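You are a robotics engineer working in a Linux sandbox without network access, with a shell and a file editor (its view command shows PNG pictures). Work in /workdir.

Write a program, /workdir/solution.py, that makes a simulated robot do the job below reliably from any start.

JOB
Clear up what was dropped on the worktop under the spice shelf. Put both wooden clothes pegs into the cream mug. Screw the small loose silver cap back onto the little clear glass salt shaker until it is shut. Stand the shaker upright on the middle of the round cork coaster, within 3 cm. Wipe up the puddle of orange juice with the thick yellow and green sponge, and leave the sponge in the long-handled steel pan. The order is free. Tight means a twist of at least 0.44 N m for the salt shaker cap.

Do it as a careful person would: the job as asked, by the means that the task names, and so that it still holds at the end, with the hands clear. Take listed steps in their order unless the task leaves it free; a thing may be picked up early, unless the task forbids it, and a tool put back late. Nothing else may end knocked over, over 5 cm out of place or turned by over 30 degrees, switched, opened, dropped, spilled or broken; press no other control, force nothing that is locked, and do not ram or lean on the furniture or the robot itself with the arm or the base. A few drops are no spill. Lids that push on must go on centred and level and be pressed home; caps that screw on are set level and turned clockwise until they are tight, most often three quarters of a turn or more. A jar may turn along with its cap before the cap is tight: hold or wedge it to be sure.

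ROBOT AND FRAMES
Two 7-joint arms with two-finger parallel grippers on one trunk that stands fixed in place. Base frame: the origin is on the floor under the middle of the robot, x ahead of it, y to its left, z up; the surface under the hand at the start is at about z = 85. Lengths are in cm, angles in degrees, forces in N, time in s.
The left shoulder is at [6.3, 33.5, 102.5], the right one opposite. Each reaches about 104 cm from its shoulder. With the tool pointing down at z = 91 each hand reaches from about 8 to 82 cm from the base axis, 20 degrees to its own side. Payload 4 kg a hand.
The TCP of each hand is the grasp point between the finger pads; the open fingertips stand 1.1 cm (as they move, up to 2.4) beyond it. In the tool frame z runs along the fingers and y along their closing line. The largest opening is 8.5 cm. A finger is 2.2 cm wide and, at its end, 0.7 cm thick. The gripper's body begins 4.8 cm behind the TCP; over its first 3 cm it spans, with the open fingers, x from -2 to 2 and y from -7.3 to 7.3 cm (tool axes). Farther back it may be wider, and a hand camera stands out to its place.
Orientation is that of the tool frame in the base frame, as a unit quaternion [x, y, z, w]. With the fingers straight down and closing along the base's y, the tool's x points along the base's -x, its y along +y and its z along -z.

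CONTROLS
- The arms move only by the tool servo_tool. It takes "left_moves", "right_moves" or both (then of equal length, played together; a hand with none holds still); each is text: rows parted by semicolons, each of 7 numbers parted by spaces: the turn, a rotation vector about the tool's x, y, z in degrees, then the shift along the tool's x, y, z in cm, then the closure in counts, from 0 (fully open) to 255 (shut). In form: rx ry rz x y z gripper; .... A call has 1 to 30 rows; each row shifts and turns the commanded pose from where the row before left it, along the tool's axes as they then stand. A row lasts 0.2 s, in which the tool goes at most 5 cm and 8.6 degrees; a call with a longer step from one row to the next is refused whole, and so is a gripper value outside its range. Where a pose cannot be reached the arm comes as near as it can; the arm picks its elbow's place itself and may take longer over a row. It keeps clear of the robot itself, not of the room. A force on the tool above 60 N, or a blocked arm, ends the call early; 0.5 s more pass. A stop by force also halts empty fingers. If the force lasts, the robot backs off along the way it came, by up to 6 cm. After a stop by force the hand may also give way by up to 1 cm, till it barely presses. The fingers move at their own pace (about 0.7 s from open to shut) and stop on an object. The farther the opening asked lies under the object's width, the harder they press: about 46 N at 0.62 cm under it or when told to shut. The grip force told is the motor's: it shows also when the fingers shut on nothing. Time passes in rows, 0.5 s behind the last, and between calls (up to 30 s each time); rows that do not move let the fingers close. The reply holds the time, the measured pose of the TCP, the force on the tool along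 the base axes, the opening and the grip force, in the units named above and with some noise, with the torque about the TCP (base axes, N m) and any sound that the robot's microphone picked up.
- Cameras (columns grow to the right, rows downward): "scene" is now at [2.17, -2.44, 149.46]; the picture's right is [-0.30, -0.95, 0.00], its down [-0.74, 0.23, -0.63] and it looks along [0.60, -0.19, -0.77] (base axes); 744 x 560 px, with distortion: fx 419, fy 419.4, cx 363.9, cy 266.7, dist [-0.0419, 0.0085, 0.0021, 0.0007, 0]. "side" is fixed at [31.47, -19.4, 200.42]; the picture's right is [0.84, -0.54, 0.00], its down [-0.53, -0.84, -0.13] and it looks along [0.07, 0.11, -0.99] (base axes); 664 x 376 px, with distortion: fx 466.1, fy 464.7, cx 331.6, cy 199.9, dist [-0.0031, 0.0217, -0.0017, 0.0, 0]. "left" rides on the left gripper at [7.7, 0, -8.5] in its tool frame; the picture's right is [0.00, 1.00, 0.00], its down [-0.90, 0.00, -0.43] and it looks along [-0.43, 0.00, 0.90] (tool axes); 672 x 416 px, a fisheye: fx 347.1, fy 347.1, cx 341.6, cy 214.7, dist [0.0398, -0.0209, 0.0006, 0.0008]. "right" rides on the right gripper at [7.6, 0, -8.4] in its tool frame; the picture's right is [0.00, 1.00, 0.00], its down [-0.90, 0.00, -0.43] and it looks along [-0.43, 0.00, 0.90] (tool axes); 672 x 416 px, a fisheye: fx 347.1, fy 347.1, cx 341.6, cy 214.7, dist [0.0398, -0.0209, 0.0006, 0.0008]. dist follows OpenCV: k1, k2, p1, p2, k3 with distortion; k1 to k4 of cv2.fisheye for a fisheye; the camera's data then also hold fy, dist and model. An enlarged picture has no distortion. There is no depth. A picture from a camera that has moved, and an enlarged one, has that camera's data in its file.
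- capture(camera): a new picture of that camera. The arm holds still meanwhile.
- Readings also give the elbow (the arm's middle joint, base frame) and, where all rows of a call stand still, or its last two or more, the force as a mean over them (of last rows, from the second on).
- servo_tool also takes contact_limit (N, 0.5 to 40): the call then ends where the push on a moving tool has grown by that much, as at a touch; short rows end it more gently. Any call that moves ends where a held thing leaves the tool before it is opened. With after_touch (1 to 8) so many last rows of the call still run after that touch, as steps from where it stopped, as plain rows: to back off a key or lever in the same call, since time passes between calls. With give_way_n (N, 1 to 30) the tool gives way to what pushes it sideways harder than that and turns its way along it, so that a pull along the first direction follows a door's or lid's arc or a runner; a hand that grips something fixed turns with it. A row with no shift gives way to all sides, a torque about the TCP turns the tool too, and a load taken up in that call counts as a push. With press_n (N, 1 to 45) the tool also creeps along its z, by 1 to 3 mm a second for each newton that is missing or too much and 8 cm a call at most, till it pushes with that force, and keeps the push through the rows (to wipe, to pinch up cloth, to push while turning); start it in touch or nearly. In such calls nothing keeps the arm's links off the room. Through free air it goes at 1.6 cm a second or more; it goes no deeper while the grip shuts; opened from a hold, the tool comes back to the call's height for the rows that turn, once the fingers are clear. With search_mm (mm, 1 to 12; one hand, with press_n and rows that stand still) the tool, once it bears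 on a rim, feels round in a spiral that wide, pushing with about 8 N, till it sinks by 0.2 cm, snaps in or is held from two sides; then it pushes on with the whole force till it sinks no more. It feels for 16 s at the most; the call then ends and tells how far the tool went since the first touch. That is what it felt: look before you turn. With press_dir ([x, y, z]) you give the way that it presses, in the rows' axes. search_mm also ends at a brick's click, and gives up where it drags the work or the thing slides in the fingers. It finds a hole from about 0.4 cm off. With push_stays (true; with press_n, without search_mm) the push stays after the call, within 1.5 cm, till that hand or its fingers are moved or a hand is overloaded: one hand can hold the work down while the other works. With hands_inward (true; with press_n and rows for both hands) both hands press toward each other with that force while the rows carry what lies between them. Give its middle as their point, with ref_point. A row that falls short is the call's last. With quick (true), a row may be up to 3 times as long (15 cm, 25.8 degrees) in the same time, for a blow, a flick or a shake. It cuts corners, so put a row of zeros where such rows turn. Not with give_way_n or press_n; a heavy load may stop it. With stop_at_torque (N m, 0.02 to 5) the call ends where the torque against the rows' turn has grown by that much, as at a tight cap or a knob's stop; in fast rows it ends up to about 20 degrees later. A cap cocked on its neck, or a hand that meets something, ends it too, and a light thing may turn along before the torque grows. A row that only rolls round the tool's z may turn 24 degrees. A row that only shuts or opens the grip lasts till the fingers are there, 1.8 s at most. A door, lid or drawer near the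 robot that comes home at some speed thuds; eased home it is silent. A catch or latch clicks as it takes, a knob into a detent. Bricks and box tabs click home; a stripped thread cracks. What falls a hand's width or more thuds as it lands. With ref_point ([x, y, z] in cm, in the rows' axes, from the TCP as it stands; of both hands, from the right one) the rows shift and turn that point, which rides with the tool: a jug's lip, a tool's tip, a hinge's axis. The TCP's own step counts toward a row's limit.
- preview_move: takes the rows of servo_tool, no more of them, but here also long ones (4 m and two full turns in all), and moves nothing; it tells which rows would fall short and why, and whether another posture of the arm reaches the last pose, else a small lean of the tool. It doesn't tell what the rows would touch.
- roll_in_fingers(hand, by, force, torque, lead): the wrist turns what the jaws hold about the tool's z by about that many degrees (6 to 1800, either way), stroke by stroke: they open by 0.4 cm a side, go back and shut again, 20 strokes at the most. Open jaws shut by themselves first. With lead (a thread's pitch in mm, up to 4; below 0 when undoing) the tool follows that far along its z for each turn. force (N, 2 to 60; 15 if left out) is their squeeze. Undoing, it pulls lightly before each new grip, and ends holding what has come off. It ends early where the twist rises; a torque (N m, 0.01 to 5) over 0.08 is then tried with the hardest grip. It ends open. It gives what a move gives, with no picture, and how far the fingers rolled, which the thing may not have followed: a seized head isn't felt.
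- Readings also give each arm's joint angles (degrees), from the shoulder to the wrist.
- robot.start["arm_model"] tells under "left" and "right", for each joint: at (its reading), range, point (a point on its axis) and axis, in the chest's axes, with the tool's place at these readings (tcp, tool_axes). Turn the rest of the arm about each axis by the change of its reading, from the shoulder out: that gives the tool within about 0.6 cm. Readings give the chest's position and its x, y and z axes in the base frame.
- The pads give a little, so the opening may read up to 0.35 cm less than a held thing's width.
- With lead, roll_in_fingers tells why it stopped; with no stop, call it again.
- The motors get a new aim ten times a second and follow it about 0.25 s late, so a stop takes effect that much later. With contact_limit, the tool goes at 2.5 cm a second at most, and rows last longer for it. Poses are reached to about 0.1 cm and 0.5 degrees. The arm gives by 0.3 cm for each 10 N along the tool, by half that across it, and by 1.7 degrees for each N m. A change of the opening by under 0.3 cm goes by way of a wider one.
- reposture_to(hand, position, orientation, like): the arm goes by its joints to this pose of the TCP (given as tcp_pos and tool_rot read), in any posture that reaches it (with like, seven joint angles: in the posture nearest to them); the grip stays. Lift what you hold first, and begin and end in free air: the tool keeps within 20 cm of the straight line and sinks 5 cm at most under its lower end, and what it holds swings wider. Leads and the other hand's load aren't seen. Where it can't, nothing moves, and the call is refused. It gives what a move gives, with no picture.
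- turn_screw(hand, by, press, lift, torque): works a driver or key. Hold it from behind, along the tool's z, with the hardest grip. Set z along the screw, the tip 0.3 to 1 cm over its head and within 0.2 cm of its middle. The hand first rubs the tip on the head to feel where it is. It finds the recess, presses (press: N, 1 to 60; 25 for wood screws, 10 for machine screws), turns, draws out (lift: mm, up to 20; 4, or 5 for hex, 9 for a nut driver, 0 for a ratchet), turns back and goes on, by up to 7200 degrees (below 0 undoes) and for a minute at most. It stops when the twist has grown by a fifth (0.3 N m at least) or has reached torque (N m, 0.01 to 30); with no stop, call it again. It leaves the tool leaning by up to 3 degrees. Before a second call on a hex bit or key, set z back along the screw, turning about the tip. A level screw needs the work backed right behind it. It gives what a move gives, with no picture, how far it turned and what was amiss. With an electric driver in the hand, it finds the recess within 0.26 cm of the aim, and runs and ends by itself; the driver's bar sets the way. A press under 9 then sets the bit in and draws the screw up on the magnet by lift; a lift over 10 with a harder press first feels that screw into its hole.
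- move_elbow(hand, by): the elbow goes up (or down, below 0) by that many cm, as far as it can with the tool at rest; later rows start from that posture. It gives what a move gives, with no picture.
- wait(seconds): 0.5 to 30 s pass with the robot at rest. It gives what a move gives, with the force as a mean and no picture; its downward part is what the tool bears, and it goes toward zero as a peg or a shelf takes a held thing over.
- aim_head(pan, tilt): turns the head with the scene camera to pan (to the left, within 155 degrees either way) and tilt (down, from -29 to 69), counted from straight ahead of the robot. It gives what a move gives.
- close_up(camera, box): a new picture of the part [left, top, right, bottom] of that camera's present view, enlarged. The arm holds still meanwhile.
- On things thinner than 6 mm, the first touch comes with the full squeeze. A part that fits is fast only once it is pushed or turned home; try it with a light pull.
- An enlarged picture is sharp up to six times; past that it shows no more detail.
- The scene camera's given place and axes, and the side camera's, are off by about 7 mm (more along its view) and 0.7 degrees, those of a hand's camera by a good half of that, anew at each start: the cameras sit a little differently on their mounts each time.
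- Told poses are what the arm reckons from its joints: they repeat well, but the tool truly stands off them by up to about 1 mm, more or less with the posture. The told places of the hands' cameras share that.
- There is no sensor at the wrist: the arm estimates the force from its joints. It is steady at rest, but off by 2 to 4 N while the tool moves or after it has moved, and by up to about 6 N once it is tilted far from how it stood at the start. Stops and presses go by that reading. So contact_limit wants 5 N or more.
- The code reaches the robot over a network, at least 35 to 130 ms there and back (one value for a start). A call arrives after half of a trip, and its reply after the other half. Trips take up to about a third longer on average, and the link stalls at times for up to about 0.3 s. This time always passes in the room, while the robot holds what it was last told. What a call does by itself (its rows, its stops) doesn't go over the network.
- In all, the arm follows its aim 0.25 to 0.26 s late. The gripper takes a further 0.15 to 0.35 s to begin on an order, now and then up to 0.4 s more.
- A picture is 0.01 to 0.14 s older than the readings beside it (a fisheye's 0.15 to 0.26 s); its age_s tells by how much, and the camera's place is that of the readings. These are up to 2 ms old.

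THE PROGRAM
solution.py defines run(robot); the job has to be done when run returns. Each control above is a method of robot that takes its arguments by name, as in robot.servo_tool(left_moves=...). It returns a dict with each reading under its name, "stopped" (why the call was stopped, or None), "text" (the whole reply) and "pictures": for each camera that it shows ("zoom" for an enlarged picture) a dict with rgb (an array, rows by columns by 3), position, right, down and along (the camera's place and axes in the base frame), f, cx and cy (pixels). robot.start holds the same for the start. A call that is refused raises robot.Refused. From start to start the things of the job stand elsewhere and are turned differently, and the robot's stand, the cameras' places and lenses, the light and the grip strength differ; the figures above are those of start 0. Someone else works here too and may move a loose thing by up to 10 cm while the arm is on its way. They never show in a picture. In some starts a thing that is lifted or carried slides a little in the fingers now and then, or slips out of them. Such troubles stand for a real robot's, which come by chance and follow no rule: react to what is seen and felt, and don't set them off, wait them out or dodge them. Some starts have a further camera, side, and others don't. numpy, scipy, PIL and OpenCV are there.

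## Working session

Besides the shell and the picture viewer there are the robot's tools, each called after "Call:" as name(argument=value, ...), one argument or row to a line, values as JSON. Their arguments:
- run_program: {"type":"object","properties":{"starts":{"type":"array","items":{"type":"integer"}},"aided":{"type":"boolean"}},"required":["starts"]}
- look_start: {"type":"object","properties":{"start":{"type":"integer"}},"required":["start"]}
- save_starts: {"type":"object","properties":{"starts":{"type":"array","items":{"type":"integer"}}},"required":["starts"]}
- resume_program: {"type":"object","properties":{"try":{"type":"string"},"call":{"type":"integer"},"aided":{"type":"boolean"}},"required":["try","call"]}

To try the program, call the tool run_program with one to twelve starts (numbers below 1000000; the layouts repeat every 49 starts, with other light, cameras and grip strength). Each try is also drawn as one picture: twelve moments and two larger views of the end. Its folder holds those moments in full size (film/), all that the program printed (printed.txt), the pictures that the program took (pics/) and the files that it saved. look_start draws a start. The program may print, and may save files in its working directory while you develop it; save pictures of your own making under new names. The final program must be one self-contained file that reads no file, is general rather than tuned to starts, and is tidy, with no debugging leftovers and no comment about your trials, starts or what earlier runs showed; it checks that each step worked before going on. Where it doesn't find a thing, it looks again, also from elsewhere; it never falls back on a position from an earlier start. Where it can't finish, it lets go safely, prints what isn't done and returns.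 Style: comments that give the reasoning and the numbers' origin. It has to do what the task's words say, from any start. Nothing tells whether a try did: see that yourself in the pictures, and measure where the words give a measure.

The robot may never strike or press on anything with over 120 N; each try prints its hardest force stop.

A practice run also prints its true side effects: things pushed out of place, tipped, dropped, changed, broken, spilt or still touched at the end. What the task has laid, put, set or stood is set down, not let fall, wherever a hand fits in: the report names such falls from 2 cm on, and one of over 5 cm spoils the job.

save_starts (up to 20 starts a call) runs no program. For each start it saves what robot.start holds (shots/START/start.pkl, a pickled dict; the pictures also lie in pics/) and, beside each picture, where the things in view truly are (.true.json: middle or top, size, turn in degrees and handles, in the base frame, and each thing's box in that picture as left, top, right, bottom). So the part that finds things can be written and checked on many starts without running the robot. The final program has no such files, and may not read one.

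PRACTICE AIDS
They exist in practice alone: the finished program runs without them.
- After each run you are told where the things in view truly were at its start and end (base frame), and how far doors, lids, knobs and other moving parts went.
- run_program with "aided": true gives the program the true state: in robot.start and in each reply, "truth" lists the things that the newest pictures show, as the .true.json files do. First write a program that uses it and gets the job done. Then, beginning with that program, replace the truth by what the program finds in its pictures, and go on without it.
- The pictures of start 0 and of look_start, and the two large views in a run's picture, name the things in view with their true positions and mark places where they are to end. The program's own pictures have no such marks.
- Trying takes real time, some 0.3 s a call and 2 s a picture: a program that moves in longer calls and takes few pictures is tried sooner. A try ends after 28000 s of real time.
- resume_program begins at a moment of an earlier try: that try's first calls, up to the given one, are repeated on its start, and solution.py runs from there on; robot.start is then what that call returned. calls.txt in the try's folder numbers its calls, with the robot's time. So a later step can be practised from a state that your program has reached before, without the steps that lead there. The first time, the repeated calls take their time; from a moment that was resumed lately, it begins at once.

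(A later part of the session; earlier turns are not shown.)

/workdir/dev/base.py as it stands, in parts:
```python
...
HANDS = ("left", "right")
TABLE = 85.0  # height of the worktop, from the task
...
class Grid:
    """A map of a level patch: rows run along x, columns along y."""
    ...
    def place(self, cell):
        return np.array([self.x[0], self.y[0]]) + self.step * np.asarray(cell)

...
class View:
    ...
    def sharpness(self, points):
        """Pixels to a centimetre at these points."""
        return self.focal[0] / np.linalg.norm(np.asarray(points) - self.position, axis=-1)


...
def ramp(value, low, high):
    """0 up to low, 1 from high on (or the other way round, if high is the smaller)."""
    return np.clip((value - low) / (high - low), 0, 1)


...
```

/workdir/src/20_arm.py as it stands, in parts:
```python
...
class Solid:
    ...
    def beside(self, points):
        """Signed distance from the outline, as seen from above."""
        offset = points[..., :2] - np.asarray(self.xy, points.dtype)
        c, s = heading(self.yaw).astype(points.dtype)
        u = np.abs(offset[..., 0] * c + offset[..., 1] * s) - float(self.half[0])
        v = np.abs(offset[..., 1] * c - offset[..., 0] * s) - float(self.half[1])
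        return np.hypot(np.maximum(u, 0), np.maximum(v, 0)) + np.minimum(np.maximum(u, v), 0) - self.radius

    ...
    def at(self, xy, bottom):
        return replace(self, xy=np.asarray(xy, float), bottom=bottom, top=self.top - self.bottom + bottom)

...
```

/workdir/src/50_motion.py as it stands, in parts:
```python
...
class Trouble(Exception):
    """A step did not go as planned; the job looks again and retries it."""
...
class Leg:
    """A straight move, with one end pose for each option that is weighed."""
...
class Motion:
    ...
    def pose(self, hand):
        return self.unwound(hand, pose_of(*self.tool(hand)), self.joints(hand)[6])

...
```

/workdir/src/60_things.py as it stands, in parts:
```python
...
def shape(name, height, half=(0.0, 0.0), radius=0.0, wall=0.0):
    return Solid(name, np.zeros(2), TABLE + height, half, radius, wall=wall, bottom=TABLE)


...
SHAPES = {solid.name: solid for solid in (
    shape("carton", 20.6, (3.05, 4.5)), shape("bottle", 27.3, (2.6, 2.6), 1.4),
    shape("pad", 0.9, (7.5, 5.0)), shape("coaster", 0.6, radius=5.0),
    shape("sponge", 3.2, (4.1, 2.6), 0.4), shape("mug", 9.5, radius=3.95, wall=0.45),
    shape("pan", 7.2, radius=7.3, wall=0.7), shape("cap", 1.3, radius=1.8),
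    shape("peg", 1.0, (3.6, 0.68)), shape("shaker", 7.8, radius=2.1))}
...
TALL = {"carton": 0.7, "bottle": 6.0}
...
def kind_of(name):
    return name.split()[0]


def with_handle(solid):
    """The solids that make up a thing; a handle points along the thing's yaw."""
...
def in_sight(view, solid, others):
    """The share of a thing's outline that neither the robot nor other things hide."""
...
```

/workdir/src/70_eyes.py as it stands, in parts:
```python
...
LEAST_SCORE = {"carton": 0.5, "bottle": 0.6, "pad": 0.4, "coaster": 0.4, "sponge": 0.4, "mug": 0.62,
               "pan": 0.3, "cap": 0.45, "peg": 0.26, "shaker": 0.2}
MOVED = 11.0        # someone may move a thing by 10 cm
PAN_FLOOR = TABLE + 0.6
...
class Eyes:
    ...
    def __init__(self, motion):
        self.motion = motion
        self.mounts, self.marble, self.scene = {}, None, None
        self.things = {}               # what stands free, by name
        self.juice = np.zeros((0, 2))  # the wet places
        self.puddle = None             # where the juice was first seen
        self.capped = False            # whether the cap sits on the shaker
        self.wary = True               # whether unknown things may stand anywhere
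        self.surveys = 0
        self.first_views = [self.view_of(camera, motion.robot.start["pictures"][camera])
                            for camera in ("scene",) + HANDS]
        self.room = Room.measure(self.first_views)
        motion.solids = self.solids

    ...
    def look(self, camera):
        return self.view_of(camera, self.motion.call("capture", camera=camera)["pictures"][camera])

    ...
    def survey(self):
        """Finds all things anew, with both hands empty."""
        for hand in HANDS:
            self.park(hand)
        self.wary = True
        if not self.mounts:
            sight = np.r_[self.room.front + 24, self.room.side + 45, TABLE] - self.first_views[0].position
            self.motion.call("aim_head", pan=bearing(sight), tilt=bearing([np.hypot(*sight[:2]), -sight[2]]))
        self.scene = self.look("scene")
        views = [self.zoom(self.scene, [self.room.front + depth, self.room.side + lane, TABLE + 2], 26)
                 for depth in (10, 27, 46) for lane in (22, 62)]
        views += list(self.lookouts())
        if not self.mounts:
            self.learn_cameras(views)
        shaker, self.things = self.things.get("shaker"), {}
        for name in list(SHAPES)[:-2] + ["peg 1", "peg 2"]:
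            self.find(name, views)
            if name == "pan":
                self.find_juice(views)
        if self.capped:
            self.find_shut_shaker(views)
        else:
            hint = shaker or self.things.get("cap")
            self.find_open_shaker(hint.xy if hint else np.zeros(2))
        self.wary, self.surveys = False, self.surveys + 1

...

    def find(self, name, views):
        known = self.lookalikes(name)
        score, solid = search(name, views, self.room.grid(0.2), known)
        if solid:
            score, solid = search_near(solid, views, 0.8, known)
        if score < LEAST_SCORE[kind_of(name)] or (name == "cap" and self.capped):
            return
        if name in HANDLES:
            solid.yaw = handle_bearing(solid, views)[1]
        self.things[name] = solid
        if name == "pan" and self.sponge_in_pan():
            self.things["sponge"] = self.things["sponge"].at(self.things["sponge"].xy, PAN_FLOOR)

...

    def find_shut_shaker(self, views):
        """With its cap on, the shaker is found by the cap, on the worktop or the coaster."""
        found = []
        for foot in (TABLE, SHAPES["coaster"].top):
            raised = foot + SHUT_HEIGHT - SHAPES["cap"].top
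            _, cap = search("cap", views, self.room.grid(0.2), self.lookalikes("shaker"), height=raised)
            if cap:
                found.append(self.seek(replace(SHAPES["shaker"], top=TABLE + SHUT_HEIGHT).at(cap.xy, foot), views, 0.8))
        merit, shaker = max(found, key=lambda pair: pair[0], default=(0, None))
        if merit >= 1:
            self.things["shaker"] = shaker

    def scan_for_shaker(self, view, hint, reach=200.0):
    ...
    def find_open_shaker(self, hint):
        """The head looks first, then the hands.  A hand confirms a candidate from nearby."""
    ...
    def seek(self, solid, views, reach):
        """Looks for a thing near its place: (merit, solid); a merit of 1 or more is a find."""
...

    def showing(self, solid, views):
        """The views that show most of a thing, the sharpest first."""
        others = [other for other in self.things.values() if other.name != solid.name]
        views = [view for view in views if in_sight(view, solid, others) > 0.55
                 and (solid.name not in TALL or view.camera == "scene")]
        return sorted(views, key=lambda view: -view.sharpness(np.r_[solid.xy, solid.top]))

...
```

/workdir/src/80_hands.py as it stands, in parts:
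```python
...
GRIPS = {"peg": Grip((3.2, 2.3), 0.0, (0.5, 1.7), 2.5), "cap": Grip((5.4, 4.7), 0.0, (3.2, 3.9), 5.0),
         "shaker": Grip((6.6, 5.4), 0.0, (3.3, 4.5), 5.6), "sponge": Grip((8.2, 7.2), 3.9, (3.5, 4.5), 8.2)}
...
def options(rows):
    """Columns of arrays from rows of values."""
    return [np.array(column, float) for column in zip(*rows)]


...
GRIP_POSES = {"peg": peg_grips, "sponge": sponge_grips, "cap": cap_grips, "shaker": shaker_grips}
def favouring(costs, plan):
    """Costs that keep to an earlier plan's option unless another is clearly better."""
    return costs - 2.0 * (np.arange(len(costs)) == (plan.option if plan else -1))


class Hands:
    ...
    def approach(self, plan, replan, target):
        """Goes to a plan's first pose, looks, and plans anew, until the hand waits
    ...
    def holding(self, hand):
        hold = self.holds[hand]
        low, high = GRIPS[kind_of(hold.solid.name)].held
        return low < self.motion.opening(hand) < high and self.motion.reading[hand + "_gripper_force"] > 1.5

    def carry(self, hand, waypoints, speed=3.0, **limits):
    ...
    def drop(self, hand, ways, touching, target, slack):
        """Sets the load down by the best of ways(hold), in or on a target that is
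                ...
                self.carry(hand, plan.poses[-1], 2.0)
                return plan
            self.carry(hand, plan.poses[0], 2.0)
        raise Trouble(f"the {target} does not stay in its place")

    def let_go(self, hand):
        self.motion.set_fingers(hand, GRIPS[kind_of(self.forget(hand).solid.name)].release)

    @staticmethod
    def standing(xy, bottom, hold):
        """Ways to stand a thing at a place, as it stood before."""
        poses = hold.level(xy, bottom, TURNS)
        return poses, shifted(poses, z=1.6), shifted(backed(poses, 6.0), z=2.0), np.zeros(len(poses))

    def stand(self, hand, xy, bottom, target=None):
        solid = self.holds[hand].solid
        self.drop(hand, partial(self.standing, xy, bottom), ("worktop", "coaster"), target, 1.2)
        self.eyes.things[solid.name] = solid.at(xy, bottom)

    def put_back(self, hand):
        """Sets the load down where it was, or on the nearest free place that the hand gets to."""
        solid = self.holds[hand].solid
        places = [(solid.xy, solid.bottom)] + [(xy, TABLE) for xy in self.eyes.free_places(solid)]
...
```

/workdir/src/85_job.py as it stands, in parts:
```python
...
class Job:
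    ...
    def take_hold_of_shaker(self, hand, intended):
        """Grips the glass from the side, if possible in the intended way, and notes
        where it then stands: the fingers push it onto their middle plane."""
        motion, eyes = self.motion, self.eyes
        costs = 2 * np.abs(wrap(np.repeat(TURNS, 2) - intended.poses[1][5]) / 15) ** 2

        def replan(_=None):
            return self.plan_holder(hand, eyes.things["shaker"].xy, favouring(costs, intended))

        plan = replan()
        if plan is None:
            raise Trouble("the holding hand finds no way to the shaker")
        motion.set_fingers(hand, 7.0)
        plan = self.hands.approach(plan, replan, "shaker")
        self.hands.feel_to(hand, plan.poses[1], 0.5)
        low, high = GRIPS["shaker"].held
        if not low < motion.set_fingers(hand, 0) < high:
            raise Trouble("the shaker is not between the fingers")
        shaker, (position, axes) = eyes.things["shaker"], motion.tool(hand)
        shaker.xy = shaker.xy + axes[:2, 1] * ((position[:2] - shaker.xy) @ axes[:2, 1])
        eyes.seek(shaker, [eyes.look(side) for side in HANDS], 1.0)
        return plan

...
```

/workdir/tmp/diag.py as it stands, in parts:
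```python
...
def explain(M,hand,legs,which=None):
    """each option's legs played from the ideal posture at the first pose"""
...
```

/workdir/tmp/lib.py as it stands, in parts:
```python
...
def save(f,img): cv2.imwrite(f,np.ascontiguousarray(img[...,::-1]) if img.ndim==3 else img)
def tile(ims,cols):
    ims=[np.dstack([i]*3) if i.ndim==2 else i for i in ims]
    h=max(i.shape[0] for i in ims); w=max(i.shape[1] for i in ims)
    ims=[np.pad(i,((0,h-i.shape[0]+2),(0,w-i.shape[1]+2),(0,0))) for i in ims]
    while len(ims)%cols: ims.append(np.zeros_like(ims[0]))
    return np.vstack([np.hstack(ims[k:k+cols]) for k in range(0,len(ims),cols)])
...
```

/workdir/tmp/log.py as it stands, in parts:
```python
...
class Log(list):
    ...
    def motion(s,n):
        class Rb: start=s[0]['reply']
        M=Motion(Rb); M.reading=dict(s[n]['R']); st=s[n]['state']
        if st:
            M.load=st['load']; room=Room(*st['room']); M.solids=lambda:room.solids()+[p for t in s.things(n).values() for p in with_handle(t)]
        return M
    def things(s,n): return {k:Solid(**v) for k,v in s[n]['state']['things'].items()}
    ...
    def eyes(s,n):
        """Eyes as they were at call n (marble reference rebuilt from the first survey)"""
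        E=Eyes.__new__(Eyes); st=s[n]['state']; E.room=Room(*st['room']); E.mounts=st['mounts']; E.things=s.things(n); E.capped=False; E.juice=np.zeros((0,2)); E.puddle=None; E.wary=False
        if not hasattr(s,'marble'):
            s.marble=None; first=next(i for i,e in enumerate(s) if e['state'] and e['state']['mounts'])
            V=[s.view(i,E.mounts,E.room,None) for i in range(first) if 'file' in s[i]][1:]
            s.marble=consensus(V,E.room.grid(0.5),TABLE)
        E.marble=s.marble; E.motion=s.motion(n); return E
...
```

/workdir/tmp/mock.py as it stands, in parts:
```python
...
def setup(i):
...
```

View /workdir/tmp/o.png

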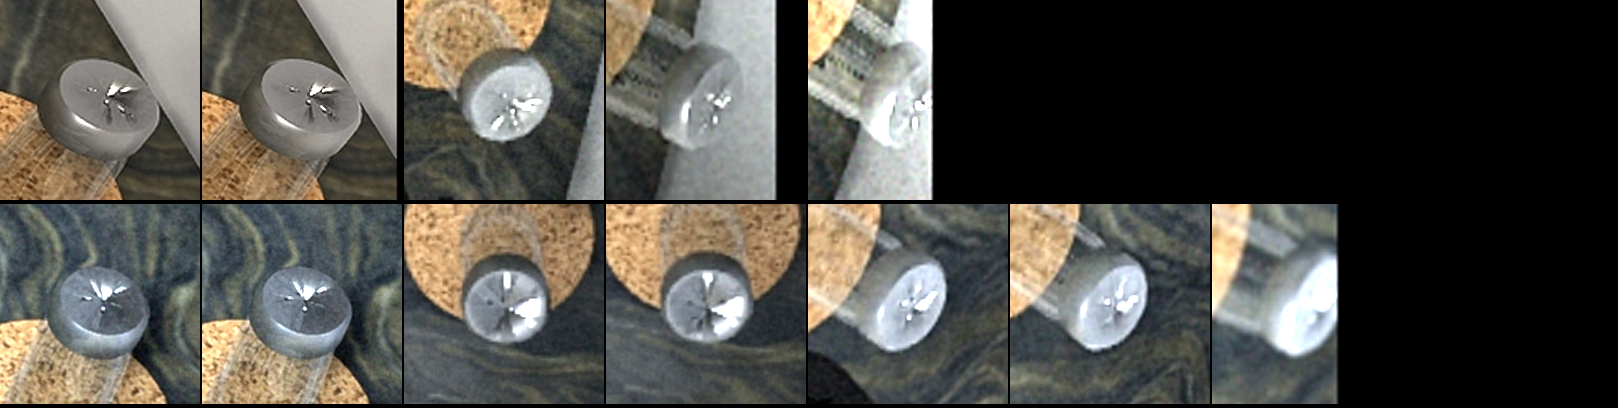

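```bash
cd /workdir; cat > tmp/ed.py <<'E'
def edit(p,pairs):
    p='/workdir/src/'+p; s=open(p).read()
    for a,b in pairs:
        if isinstance(a,tuple):
            i=s.index(a[0]); j=s.index(a[1],i) if a[1] else len(s); s=s[:i]+b+s[j:]
        else:
            assert s.count(a)==1,(p,a,s.count(a)); s=s.replace(a,b)
    open(p,'w').write(s)
E
cd tmp; python3 - <<'E'
from ed import *
edit('70_eyes.py',[
('''MOVED = 11.0 ''','''STILL_THERE = 0.6   # the share of that score which is enough where a thing is known to have been
MOVED = 11.0 '''),
('''        self.juice = np.zeros((0, 2))  # the wet places
''','''        self.trust = Counter()         # the weight of each thing's place; a survey gives 1
        self.juice = np.zeros((0, 2))  # the wet places
'''),
('''        shaker, self.things = self.things.get("shaker"), {}
        for name in list(SHAPES)[:-2] + ["peg 1", "peg 2"]:
            self.find(name, views)
''','''        before, self.things = self.things, {}
        for name in list(SHAPES)[:-2] + ["peg 1", "peg 2"]:
            self.find(name, views, before)
'''),
('''            self.find_shut_shaker(views)
        else:
            hint = shaker or self.things.get("cap")
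            self.find_open_shaker(hint.xy if hint else np.zeros(2))
''','''            self.find_shut_shaker(views, before)
        else:
            hint = before.get("shaker") or self.things.get("cap")
            self.find_open_shaker(hint.xy if hint else np.zeros(2))
        self.trust = Counter(list(self.things))
'''),
('''    def find(self, name, views):''','''    @staticmethod
    def convincing(merit, solid, before):
        again = solid and any(kind_of(name) == kind_of(solid.name) and np.linalg.norm(old.xy - solid.xy) < 1.5
                              for name, old in before.items())
        return merit >= (STILL_THERE if again else 1)

    def find(self, name, views, before):'''),
('''        if score < LEAST_SCORE[kind_of(name)] or (name == "cap" and self.capped):''','''        if not self.convincing(score / LEAST_SCORE[kind_of(name)], solid, before) or (name == "cap" and self.capped):'''),
('''    def find_shut_shaker(self, views):''','''    def find_shut_shaker(self, views, before):'''),
('''        found = []
        for foot in (TABLE,''','''        found = [self.seek(before["shaker"], views, 0.8)] if "shaker" in before else []
        for foot in (TABLE,'''),
('''        merit, shaker = max(found, key=lambda pair: pair[0], default=(0, None))
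        if merit >= 1:
            self.things["shaker"] = shaker
''','''        found = [pair for pair in found if self.convincing(*pair, before)]
        if found:
            self.things["shaker"] = max(found, key=lambda pair: pair[0])[1]
'''),
(('    def showing(self',None),'''    def worth(self, view, solid):
        """What a view tells of a thing's place, from 0 to 1: little if it is far or
        grazing, and nothing if half of the thing is hidden."""
        if solid.name in TALL and view.camera != "scene":
            return 0.0
        top = np.r_[solid.xy, solid.top]
        shown = in_sight(view, solid, [other for other in self.things.values() if other.name != solid.name])
        steep = (view.position - top)[2] / np.linalg.norm(view.position - top)
        return float(ramp(shown, 0.5, 1.0) ** 2 * ramp(steep, 0.3, 0.8) * ramp(view.sharpness(top), 2, 20))

    def track(self, name, views, needed=False):
        """Whether a thing is still there or nearby; None if its place is hidden.  Each
        look at a thing that is needed next improves its place, by what the view is worth."""
        solid = self.things[name]
        clear = sorted((view for view in views if self.worth(view, solid) > 0), key=lambda view: -self.worth(view, solid))
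        best = 0.0
        for view in clear:
            merit, found = self.seek(solid, [view], 1.5)
            best = max(best, merit)
            if merit >= 1 and np.linalg.norm(found.xy - solid.xy) < 1.3:  # short of the search's border
                weight = self.worth(view, solid) * needed
                self.trust[name] += weight
                if weight > 0.5 * self.trust[name]:
                    solid.yaw = found.yaw
                solid.xy = solid.xy + (found.xy - solid.xy) * weight / max(self.trust[name], 1e-6)
                return True
        for view in views if clear or needed else ():
            merit, found = self.seek(solid, [view], MOVED)
            if merit > max(1.15, best + 0.4) and self.worth(view, found) > 0:
                distance = np.linalg.norm(found.xy - solid.xy)
                if distance > (2.0 if self.trust[name] > 0.5 else 0.0):
                    print(f"The {name} is {distance:.0f} cm from where it was.")
                    self.things[name], self.trust[name] = found, self.worth(view, found)
                return True
        return best >= STILL_THERE if clear else None

    def check(self, hand=None, target=None):
        """Looks whether a hand's target and the tall things round it, or all tall things,
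        still stand where they did.  Low ones are in nobody's way."""
        self.scene = self.look("scene")
        views = [self.look(hand), self.scene] if hand else [self.scene]
        for name, solid in sorted(self.things.items(), key=lambda item: item[0] != target):
            if name != target and (solid.top < TABLE + 2 or (hand and solid.beside(self.motion.pose(hand)) > 25)):
                continue
            if self.track(name, views, name == target) is False and name == target:
                raise Trouble(f"the {name} is not where it was")

    def has_left(self, name, hand):
        """Whether a thing is seen at a new place.  The hand may hide it at the old one."""
        before = self.things[name].xy
        self.track(name, [self.look(hand), self.look("scene")], True)
        return np.linalg.norm(self.things[name].xy - before) > 1.5
'''),
])
edit('80_hands.py',[
('''    """Costs that keep to an earlier plan's option unless another is clearly better."""
    return costs - 2.0 *''','''    """Costs that keep to an earlier plan's option as long as it can be done."""
    return costs - 20.0 *'''),
('''        self.eyes.things[solid.name] = solid.at(xy, bottom)

    def put_back''','''        self.eyes.things[solid.name] = replace(solid, yaw=yaw).at(xy, bottom)

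    def put_back'''),
('''        solid = self.holds[hand].solid
        self.drop(hand, partial(self.standing, xy, bottom), ("worktop", "coaster"), target, 1.2)
''','''        hold = self.holds[hand]
        plan = self.drop(hand, partial(self.standing, xy, bottom), ("worktop", "coaster"), target, 1.2)
        solid, yaw = hold.solid, hold.solid.yaw + plan.poses[1][5] - hold.pose[5]
'''),
])
edit('85_job.py',[
('''        eyes.seek(shaker, [eyes.look(side) for side in HANDS], 1.0)
''',''),
])
E
cat > d1.py <<'E'
from diag import *
i=int(sys.argv[1]); job,r=setup(i); E=job.eyes; M=job.motion; E.survey()
for k,t in E.things.items(): print(k,t.xy.round(1),round(t.yaw))
print(E.room)
name=sys.argv[2]
poses,hovers,costs=options(GRIP_POSES[kind_of(name)](E.things[name]))
touching=(name,'worktop','pad','coaster')
for hand in sys.argv[3:]:
    op=GRIPS[kind_of(name)].approach[1]
    legs=[Leg(hovers,op),Leg(poses,op,touching=touching)]
    explain(M,hand,legs)
E
python3 d1.py 27 'peg 1' left | cut -c1-130 | head -120
```

```text
cap [39.  12.5] 0
coaster [ 39.1 -25.4] 0
mug [67.  22.9] -167
pan [ 57.9 -29. ] -11
shaker [37.   6.6] 0
sponge [ 32.5 -10.1] 164
pad [37.  25.5] -2
carton [ 75.  -16.6] 0
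bottle [77.5 15.1] 0
peg 1 [70.8  8.6] 86
peg 2 [54.1  2.4] 77
Room(back=85, side=-54.6)
  0 yaw   86 lean [ 3. 45.] z 87.7: leg0 trunk -13.0 slack -661 err 128.7 q [-433.  607.  -48.  265. -298.  778.  304.]
  1 yaw   86 lean [ 3. 45.] z 87.7: leg0 trunk -1.1 slack -153 err 34.8 q [ 74. 101. 172.  88. -59. 132. 328.]
  2 yaw  -94 lean [ 3. 45.] z 87.7: leg0 pad 4.1 slack -154 err 57.0 q [  16.   26.  137. -142. -131.   77.   -7.]
  3 yaw  -94 lean [ 3. 45.] z 87.7: leg0 trunk 4.6 slack -547 err 77.4 q [ 127.  -95.  108. -186. -722.  374.  499.]
  4 yaw   86 lean [ 3. 45.] z 87.7: leg0 peg 2 4.1 slack -125 err 12.3 q [-142.  -75. -188.   11. -139.  239. -300.]
  5 yaw   86 lean [ 3. 45.] z 87.7: leg0 worktop -5.5 slack -72 err 27.8 q [  12.  104. -134.   84. -193.  170.  247.]
  6 yaw  -94 lean [ 3. 45.] z 87.7: leg0 worktop -34.6 slack -637 err 20.6 q [-692.  118. -156. -625. -139. -574. -285.]
  7 yaw  -94 lean [ 3. 45.] z 87.7: leg0 worktop -3.6 slack -44 err 21.5 q [-152. -103.    9.   60.  197.  161.   55.]
  8 yaw   86 lean [ 3. 45.] z 87.7: leg0 worktop -3.4 slack -23 err 25.9 q [  33.   86.  -57.    9.   49.  140. -147.]
  9 yaw   86 lean [ 3. 45.] z 87.7: leg0 peg 2 4.3 slack 13 err 19.7 q [  34.   56.  -30.   58.   48.  104. -147.]
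 10 yaw  -94 lean [ 3. 45.] z 87.7: leg0 worktop -1.6 slack -24 err 10.1 q [ 44.  86. -25. -12.  57. 116.  74.]
 11 yaw  -94 lean [ 3. 45.] z 87.7: leg0 carton 7.2 slack -21 err 8.7 q [ 41.  83. -20.  -9.  64. 126.  75.]
 12 yaw   86 lean [ 2. 30.] z 87.8: leg0 shelf 4.9 slack -11 err 8.2 q [  40.   76.  -32.    1.   54.  113. -115.]
 13 yaw   86 lean [ 2. 30.] z 87.8: leg0 shaker 4.8 slack 31 err 22.5 q [  29.   45.  -27.   74.   35.   85. -144.]
 14 yaw  -94 lean [ 2. 30.] z 87.8: leg0 shelf 5.1 slack -26 err 8.5 q [ 39.  82. -12. -14.  41. 125.  71.]
 15 yaw  -94 lean [ 2. 30.] z 87.8: leg0 shelf 4.4 slack 10 err 8.0 q [ 34.  66. -23.  23.  43. 107.  58.]
 16 yaw   86 lean [ 2. 30.] z 87.8: leg0 shaker 0.6 slack -44 err 8.6 q [ 39.  90. -12. -32.  48. 130. -97.]
 17 yaw   86 lean [ 2. 30.] z 87.8: leg0 cap 0.9 slack 26 err 35.2 q [  29.   32.  -21.  104.   28.   68. -149.]
 18 yaw  -94 lean [ 2. 30.] z 87.8: leg0 worktop -23.2 slack -98 err 25.4 q [ 45. 112.  -2. -86.  48. 155. 103.]
 19 yaw  -94 lean [ 2. 30.] z 87.8: leg0 mug 0.4 slack 9 err 22.4 q [ 16.  59. -23.  44.  49. 108.  52.]
 20 yaw   86 lean [ 2. 30.] z 87.8: leg0 shelf 4.4 slack 12 err 10.2 q [  29.   62.  -39.   38.   54.  105. -133.]
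 21 yaw   86 lean [ 2. 30.] z 87.8: leg0 shelf 4.5 slack -31 err 6.4 q [  36.   83.  -10.  -19.   43.  126. -102.]
 22 yaw  -94 lean [ 2. 30.] z 87.8: leg0 shelf 4.1 slack -21 err 2.7 q [ 38.  79. -20.  -9.  54. 115.  77.]
 23 yaw  -94 lean [ 2. 30.] z 87.8: leg0 shaker 5.1 slack 39 err 22.7 q [ 32.  42. -12.  79.  26.  78.  45.]
 24 yaw   86 lean [ 1. 15.] z 87.8: leg0 worktop -8.8 slack -87 err 18.5 q [ 31. 105.   2. -75.  17. 154. -98.]
 25 yaw   86 lean [ 1. 15.] z 87.8: leg0 shelf 1.5 slack 10 err 4.8 q [  29.   63.   -5.   22.   17.  101. -114.]
 26 yaw  -94 lean [ 1. 15.] z 87.8: leg0 shelf 2.8 slack 28 err 8.7 q [30. 55. -5. 43. 16. 89. 62.]
 27 yaw  -94 lean [ 1. 15.] z 87.8: leg0 shelf 2.0 slack 25 err 7.7 q [28. 56. -8. 39. 18. 92. 62.]
 28 yaw   86 lean [ 1. 15.] z 87.8: leg0 shelf 1.4 slack 0 err 3.6 q [  29.   67.   -3.   12.   16.  106. -112.]
 29 yaw   86 lean [ 1. 15.] z 87.8: leg0 shelf 1.8 slack 26 err 7.2 q [  29.   55.   -2.   40.   14.   91. -115.]
 30 yaw  -94 lean [ 1. 15.] z 87.8: leg0 shelf 1.5 slack -16 err 2.9 q [ 29.  74.  -1.  -4.  16. 114.  71.]
 31 yaw  -94 lean [ 1. 15.] z 87.8: leg0 shelf 3.3 slack 37 err 12.2 q [28. 47. -3. 59. 14. 80. 62.]
 32 yaw   86 lean [ 1. 15.] z 87.8: leg0 shelf 1.7 slack -17 err 2.7 q [  29.   75.   -1.   -5.   16.  115. -108.]
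 33 yaw   86 lean [ 1. 15.] z 87.8: leg0 shaker 1.3 slack -60 err 8.6 q [  28.   93.    2.  -48.   16.  140. -100.]
 34 yaw  -94 lean [ 1. 15.] z 87.8: leg0 shelf 1.8 slack 8 err 3.8 q [ 28.  64.  -3.  20.  16. 101.  68.]
 35 yaw  -94 lean [ 1. 15.] z 87.8: leg0 shelf 0.6 slack -3 err 2.7 q [ 27.  68.  -2.   9.  16. 108.  70.]
 36 yaw   86 lean [0. 0.] z 87.6: leg0 bottle -1.9 slack -17 err 0.4 q [  23.   73.    0.   -5.   -0.  111. -109.]
 37 yaw   86 lean [0. 0.] z 87.6: leg0 bottle -1.7 slack -3 err 0.7 q [  23.   67.   -0.    9.    0.  104. -109.]
 38 yaw  -94 lean [0. 0.] z 87.6: leg0 shelf -0.2 slack -7 err 0.4 q [ 23.  69.  -0.   5.   0. 106.  71.]
 39 yaw  -94 lean [0. 0.] z 87.6: leg0 shelf -0.7 slack -16 err 0.6 q [ 23.  73.   0.  -4.  -0. 111.  71.]
 40 yaw   86 lean [0. 0.] z 87.6: leg0 bottle -2.7 slack -9 err 0.0 q [  22.   70.    0.    3.   -0.  107. -108.]
 41 yaw   86 lean [0. 0.] z 87.6: leg0 bottle -2.6 slack -12 err 0.1 q [  22.   71.    0.   -0.   -0.  109. -108.]
 42 yaw  -94 lean [0. 0.] z 87.6: leg0 brackets -0.5 slack -10 err 0.0 q [ 22.  70.   0.   2.  -0. 108.  72.]
 43 yaw  -94 lean [0. 0.] z 87.6: leg0 shelf -0.8 slack -12 err 0.1 q [ 22.  71.   0.  -0.  -0. 109.  72.]
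 44 yaw   86 lean [0. 0.] z 87.6: leg0 bottle -2.8 slack -0 err 0.0 q [  21.   66.    0.   12.    0.  102. -107.]
 45 yaw   86 lean [0. 0.] z 87.6: leg0 bottle -2.8 slack -3 err 0.0 q [  21.   67.    0.    9.   -0.  104. -107.]
 46 yaw  -94 lean [0. 0.] z 87.6: leg0 brackets -0.6 slack -0 err 0.0 q [ 21.  66.   0.  12.  -0. 102.  73.]
 47 yaw  -94 lean [0. 0.] z 87.6: leg0 shelf -0.8 slack -3 err 0.0 q [ 21.  67.   0.   9.  -0. 104.  73.]
 48 yaw  -94 lean [ -3. -45.] z 87.7: leg0 bottle -2.3 slack 31 err 0.0 q [ -5.  61.  -0.  44. -44.  86. 106.]
 49 yaw  -94 lean [ -3. -45.] z 87.7: leg0 bottle -3.0 slack 32 err 0.0 q [ -2.  59.  -0.  44. -45.  85. 104.]
 50 yaw   86 lean [ -3. -45.] z 87.7: leg0 bottle -2.3 slack 31 err 0.0 q [ -5.  61.  -0.  44. -44.  86. -74.]
 51 yaw   86 lean [ -3. -45.] z 87.7: leg0 bottle -3.0 slack 32 err 0.0 q [ -2.  59.  -0.  44. -45.  85. -76.]
 52 yaw  -94 lean [ -3. -45.] z 87.7: leg0 bottle -2.4 slack 32 err 0.0 q [ -4.  60.  -0.  45. -45.  85. 106.]
 53 yaw  -94 lean [ -3. -45.] z 87.7: leg0 bottle -3.7 slack 33 err 0.0 q [ -1.  59.  -0.  45. -45.  84. 103.]
 54 yaw   86 lean [ -3. -45.] z 87.7: leg0 bottle -2.4 slack 32 err 0.0 q [ -4.  60.  -0.  45. -45.  85. -74.]
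 55 yaw   86 lean [ -3. -45.] z 87.7: leg0 bottle -3.7 slack 33 err 0.0 q [ -1.  59.  -0.  45. -45.  84. -77.]
 56 yaw  -94 lean [ -3. -45.] z 87.7: leg0 bottle -2.8 slack 33 err 0.0 q [ -3.  60.  -0.  45. -45.  84. 105.]
 57 yaw  -94 lean [ -3. -45.] z 87.7: leg0 bottle -4.2 slack 33 err 0.0 q [ -0.  59.  -0.  45. -45.  83. 103.]
 58 yaw   86 lean [ -3. -45.] z 87.7: leg0 bottle -2.8 slack 33 err 0.0 q [ -3.  60.  -0.  45. -45.  84. -75.]
 59 yaw   86 lean [ -3. -45.] z 87.7: leg0 bottle -4.2 slack 33 err 0.0 q [ -0.  59.  -0.  45. -45.  83. -77.]
 60 yaw  -94 lean [ -2. -30.] z 87.8: leg0 bottle -3.0 slack 29 err 0.0 q [  2.  57.  -0.  41. -30.  84.  95.]
 61 yaw  -94 lean [ -2. -30.] z 87.8: leg0 bottle -4.2 slack 28 err 0.0 q [  4.  56.  -0.  40. -30.  85.  93.]
 62 yaw   86 lean [ -2. -30.] z 87.8: leg0 bottle -3.0 slack 29 err 0.0 q [  2.  57.  -0.  41. -30.  84. -85.]
 63 yaw   86 lean [ -2. -30.] z 87.8: leg0 bottle -4.2 slack 28 err 0.0 q [  4.  56.   0.  40. -30.  85. -87.]
 64 yaw  -94 lean [ -2. -30.] z 87.8: leg0 bottle -3.7 slack 29 err 0.0 q [  3.  57.  -0.  41. -30.  84.  95.]
 65 yaw  -94 lean [ -2. -30.] z 87.8: leg0 bottle -4.2 slack 28 err 0.0 q [  5.  57.  -0.  40. -30.  84.  92.]
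 66 yaw   86 lean [ -2. -30.] z 87.8: leg0 bottle -3.7 slack 29 err 0.0 q [  3.  57.   0.  41. -30.  84. -85.]
 67 yaw   86 lean [ -2. -30.] z 87.8: leg0 bottle -4.2 slack 28 err 0.0 q [  5.  56.   0.  40. -30.  84. -88.]
 68 yaw  -94 lean [ -2. -30.] z 87.8: leg0 bottle -4.2 slack 29 err 0.0 q [  4.  57.  -0.  41. -30.  83.  94.]
 69 yaw  -94 lean [ -2. -30.] z 87.8: leg0 bottle -4.1 slack 27 err 0.0 q [  6.  57.  -0.  39. -30.  84.  91.]
 70 yaw   86 lean [ -2. -30.] z 87.8: leg0 bottle -4.2 slack 29 err 0.0 q [  4.  57.   0.  41. -30.  83. -86.]
 71 yaw   86 lean [ -2. -30.] z 87.8: leg0 bottle -4.1 slack 27 err 0.0 q [  6.  57.   0.  39. -30.  84. -89.]
 72 yaw  -94 lean [ -1. -15.] z 87.8: leg0 bottle -4.1 slack 22 err 0.0 q [ 10.  57.   0.  34. -15.  88.  84.]
 73 yaw  -94 lean [ -1. -15.] z 87.8: leg0 bottle -4.1 slack 20 err 0.0 q [ 11.  57.   0.  32. -15.  89.  83.]
 74 yaw   86 lean [ -1. -15.] z 87.8: leg0 bottle -4.1 slack 22 err 0.0 q [ 10.  57.   0.  34. -15.  88. -96.]
 75 yaw   86 lean [ -1. -15.] z 87.8: leg0 bottle -4.1 slack 20 err 0.0 q [ 11.  57.   0.  32. -15.  89. -97.]
 76 yaw  -94 lean [ -1. -15.] z 87.8: leg0 bottle -4.0 slack 21 err 0.0 q [ 11.  57.   0.  33. -15.  88.  83.]
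 77 yaw  -94 lean [ -1. -15.] z 87.8: leg0 bottle -3.0 slack 19 err 0.0 q [ 12.  58.   0.  31. -15.  89.  82.]
 78 yaw   86 lean [ -1. -15.] z 87.8: leg0 bottle -4.0 slack 21 err 0.0 q [ 11.  57.   0.  33. -15.  88. -97.]
 79 yaw   86 lean [ -1. -15.] z 87.8: leg0 bottle -3.0 slack 19 err 0.0 q [ 12.  58.   0.  31. -15.  89. -98.]
 80 yaw  -94 lean [ -1. -15.] z 87.8: leg0 bottle -2.7 slack 20 err 0.0 q [ 12.  58.   0.  32. -15.  88.  82.]
 81 yaw  -94 lean [ -1. -15.] z 87.8: leg0 bottle -2.0 slack 18 err 0.0 q [ 13.  58.   0.  30. -15.  89.  81.]
 82 yaw   86 lean [ -1. -15.] z 87.8: leg0 bottle -2.7 slack 20 err 0.0 q [ 12.  58.   0.  32. -15.  88. -98.]
 83 yaw   86 lean [ -1. -15.] z 87.8: leg0 bottle -2.8 slack 18 err 0.0 q [ 13.  58.   0.  30. -15.  89. -99.]
 84 yaw  -94 lean [0. 0.] z 87.6: leg0 bottle -1.7 slack 7 err 0.0 q [18. 63.  0. 19. -0. 98. 76.]
 85 yaw  -94 lean [0. 0.] z 87.6: leg0 bottle -1.7 slack 6 err 0.0 q [18. 63.  0. 18. -0. 99. 76.]
 86 yaw   86 lean [0. 0.] z 87.6: leg0 bottle -3.0 slack 8 err 0.0 q [  18.   63.    0.   20.    0.   98. -104.]
 87 yaw   86 lean [0. 0.] z 87.6: leg0 bottle -3.0 slack 6 err 0.0 q [  18.   63.    0.   18.    0.   99. -104.]
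 88 yaw  -94 lean [0. 0.] z 87.6: leg0 bottle -1.0 slack 4 err 0.0 q [ 19.  64.   0.  16.  -0. 100.  75.]
 89 yaw  -94 lean [0. 0.] z 87.6: leg0 bottle -1.0 slack 2 err 0.0 q [ 19.  65.   0.  14.  -0. 101.  75.]
 90 yaw   86 lean [0. 0.] z 87.6: leg0 bottle -2.9 slack 4 err 0.0 q [  19.   64.    0.   16.    0.  100. -106.]
 91 yaw   86 lean [0. 0.] z 87.6: leg0 bottle -2.9 slack 2 err 0.0 q [  19.   65.    0.   14.    0.  101. -106.]
 92 yaw  -94 lean [0. 0.] z 87.6: leg0 brackets -0.6 slack -0 err 0.0 q [ 21.  66.   0.  12.  -0. 102.  73.]
 93 yaw  -94 lean [0. 0.] z 87.6: leg0 shelf -0.8 slack -3 err 0.0 q [ 21.  67.   0.   9.  -0. 104.  73.]
 94 yaw   86 lean [0. 0.] z 87.6: leg0 bottle -2.8 slack -0 err 0.0 q [  21.   66.    0.   12.    0.  102. -107.]
 95 yaw   86 lean [0. 0.] z 87.6: leg0 bottle -2.8 slack -3 err 0.0 q [  21.   67.    0.    9.   -0.  104. -107.]
```

```bash
cd /workdir/tmp; export OMP_NUM_THREADS=1; cat > d2.py <<'E'
from diag import *
def draw(i):
    job,r=setup(i); E=job.eyes; E.survey(); g=Grid((18,102),(-62,45),0.25); im=np.full(g.xy.shape[:2]+(3,),255,np.uint8)
    im[(g.xy[...,0]>E.room.back)|(g.xy[...,1]<E.room.side)|(g.xy[...,0]<E.room.front)]=150
    im[np.abs(g.xy[...,0]-(E.room.back-25))<0.2]=100
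    im[np.linalg.norm(g.xy-E.puddle,axis=-1)<3.4]=(255,160,0)
    C=dict(peg=(150,90,0),mug=(200,200,100),pan=(60,60,60),handle=(0,0,0),sponge=(0,160,0),pad=(200,0,0),coaster=(200,140,80),cap=(90,90,255),shaker=(0,200,255),carton=(0,255,0),bottle=(255,230,0))
    for t in E.things.values():
        for s in with_handle(t): im[s.beside(g.xy)<0]=C[kind_of(s.name)]
    im=np.ascontiguousarray(im[::-1,::-1]); cv2.putText(im,str(i),(5,20),0,0.7,(0,0,0),2); return im
save('o.png',tile([draw(int(i)) for i in sys.argv[1:]],4))
E
python3 d2.py 10 26 27 15 16 25 8 29 11 24 12 1
```

```text
(no output)
```

View /workdir/tmp/o.png

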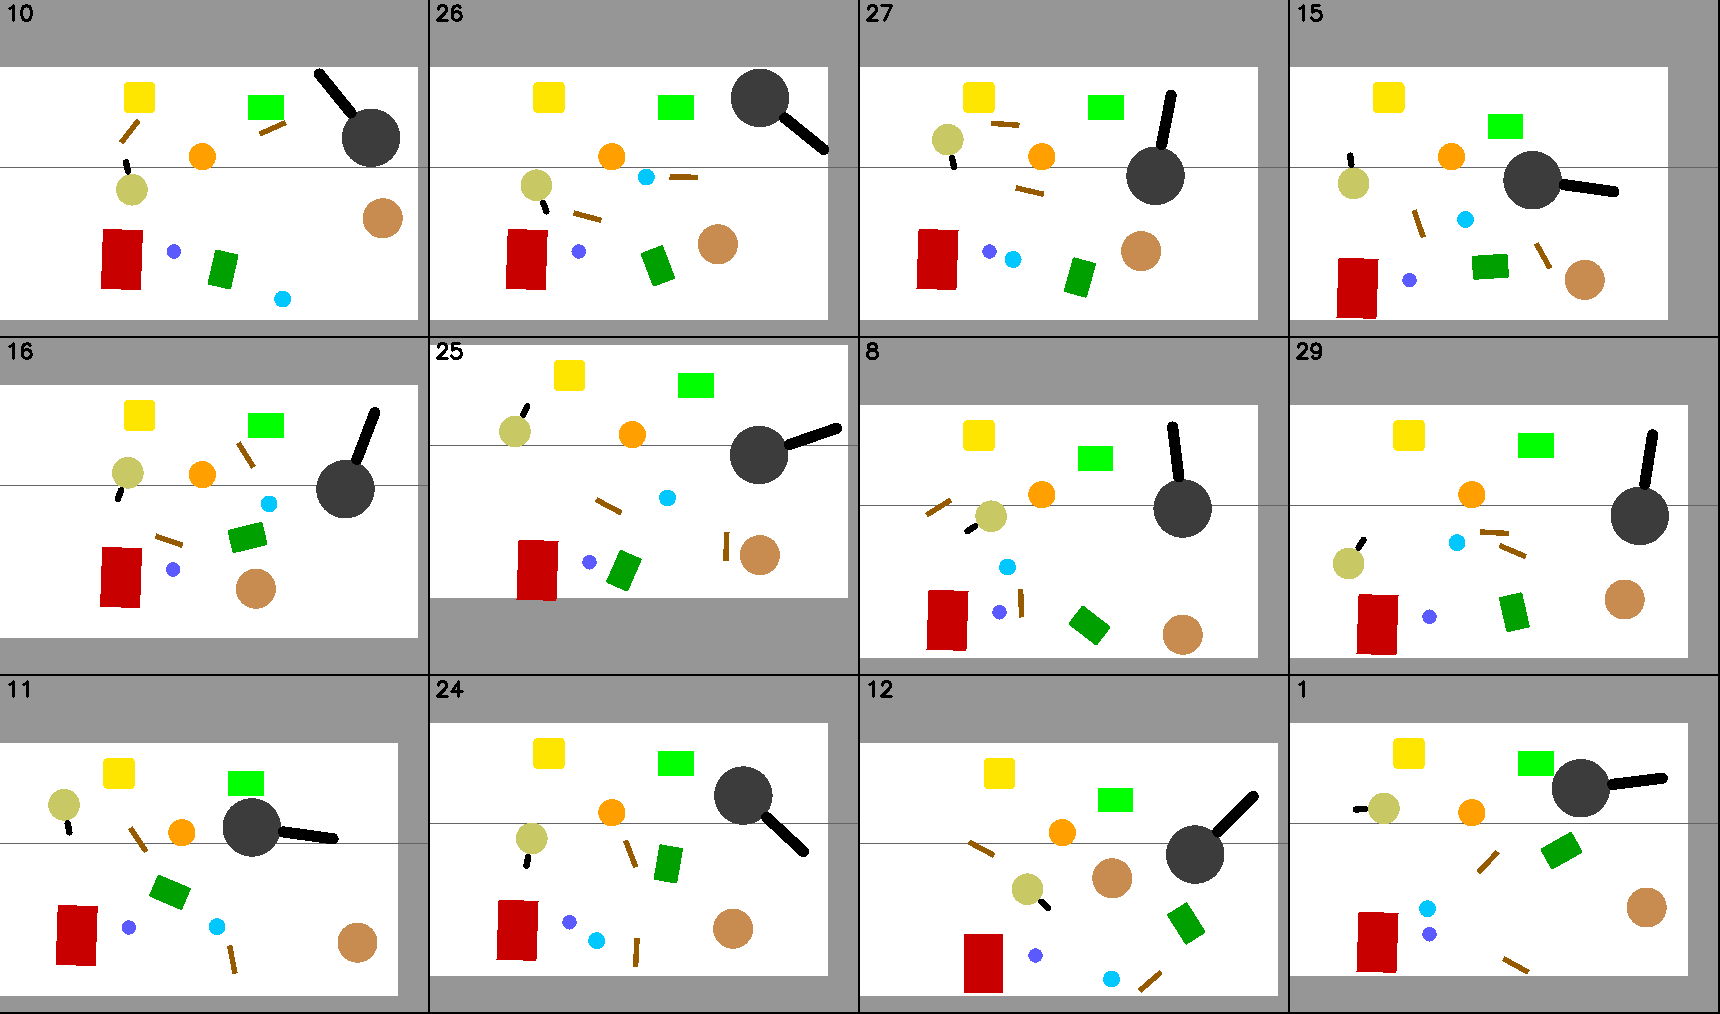

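```bash
cd /workdir; mv o.png tmp/o.png; sed -i "s#save('o.png'#save('/workdir/tmp/o.png'#" tmp/d2.py
```

```text
(no output)
```

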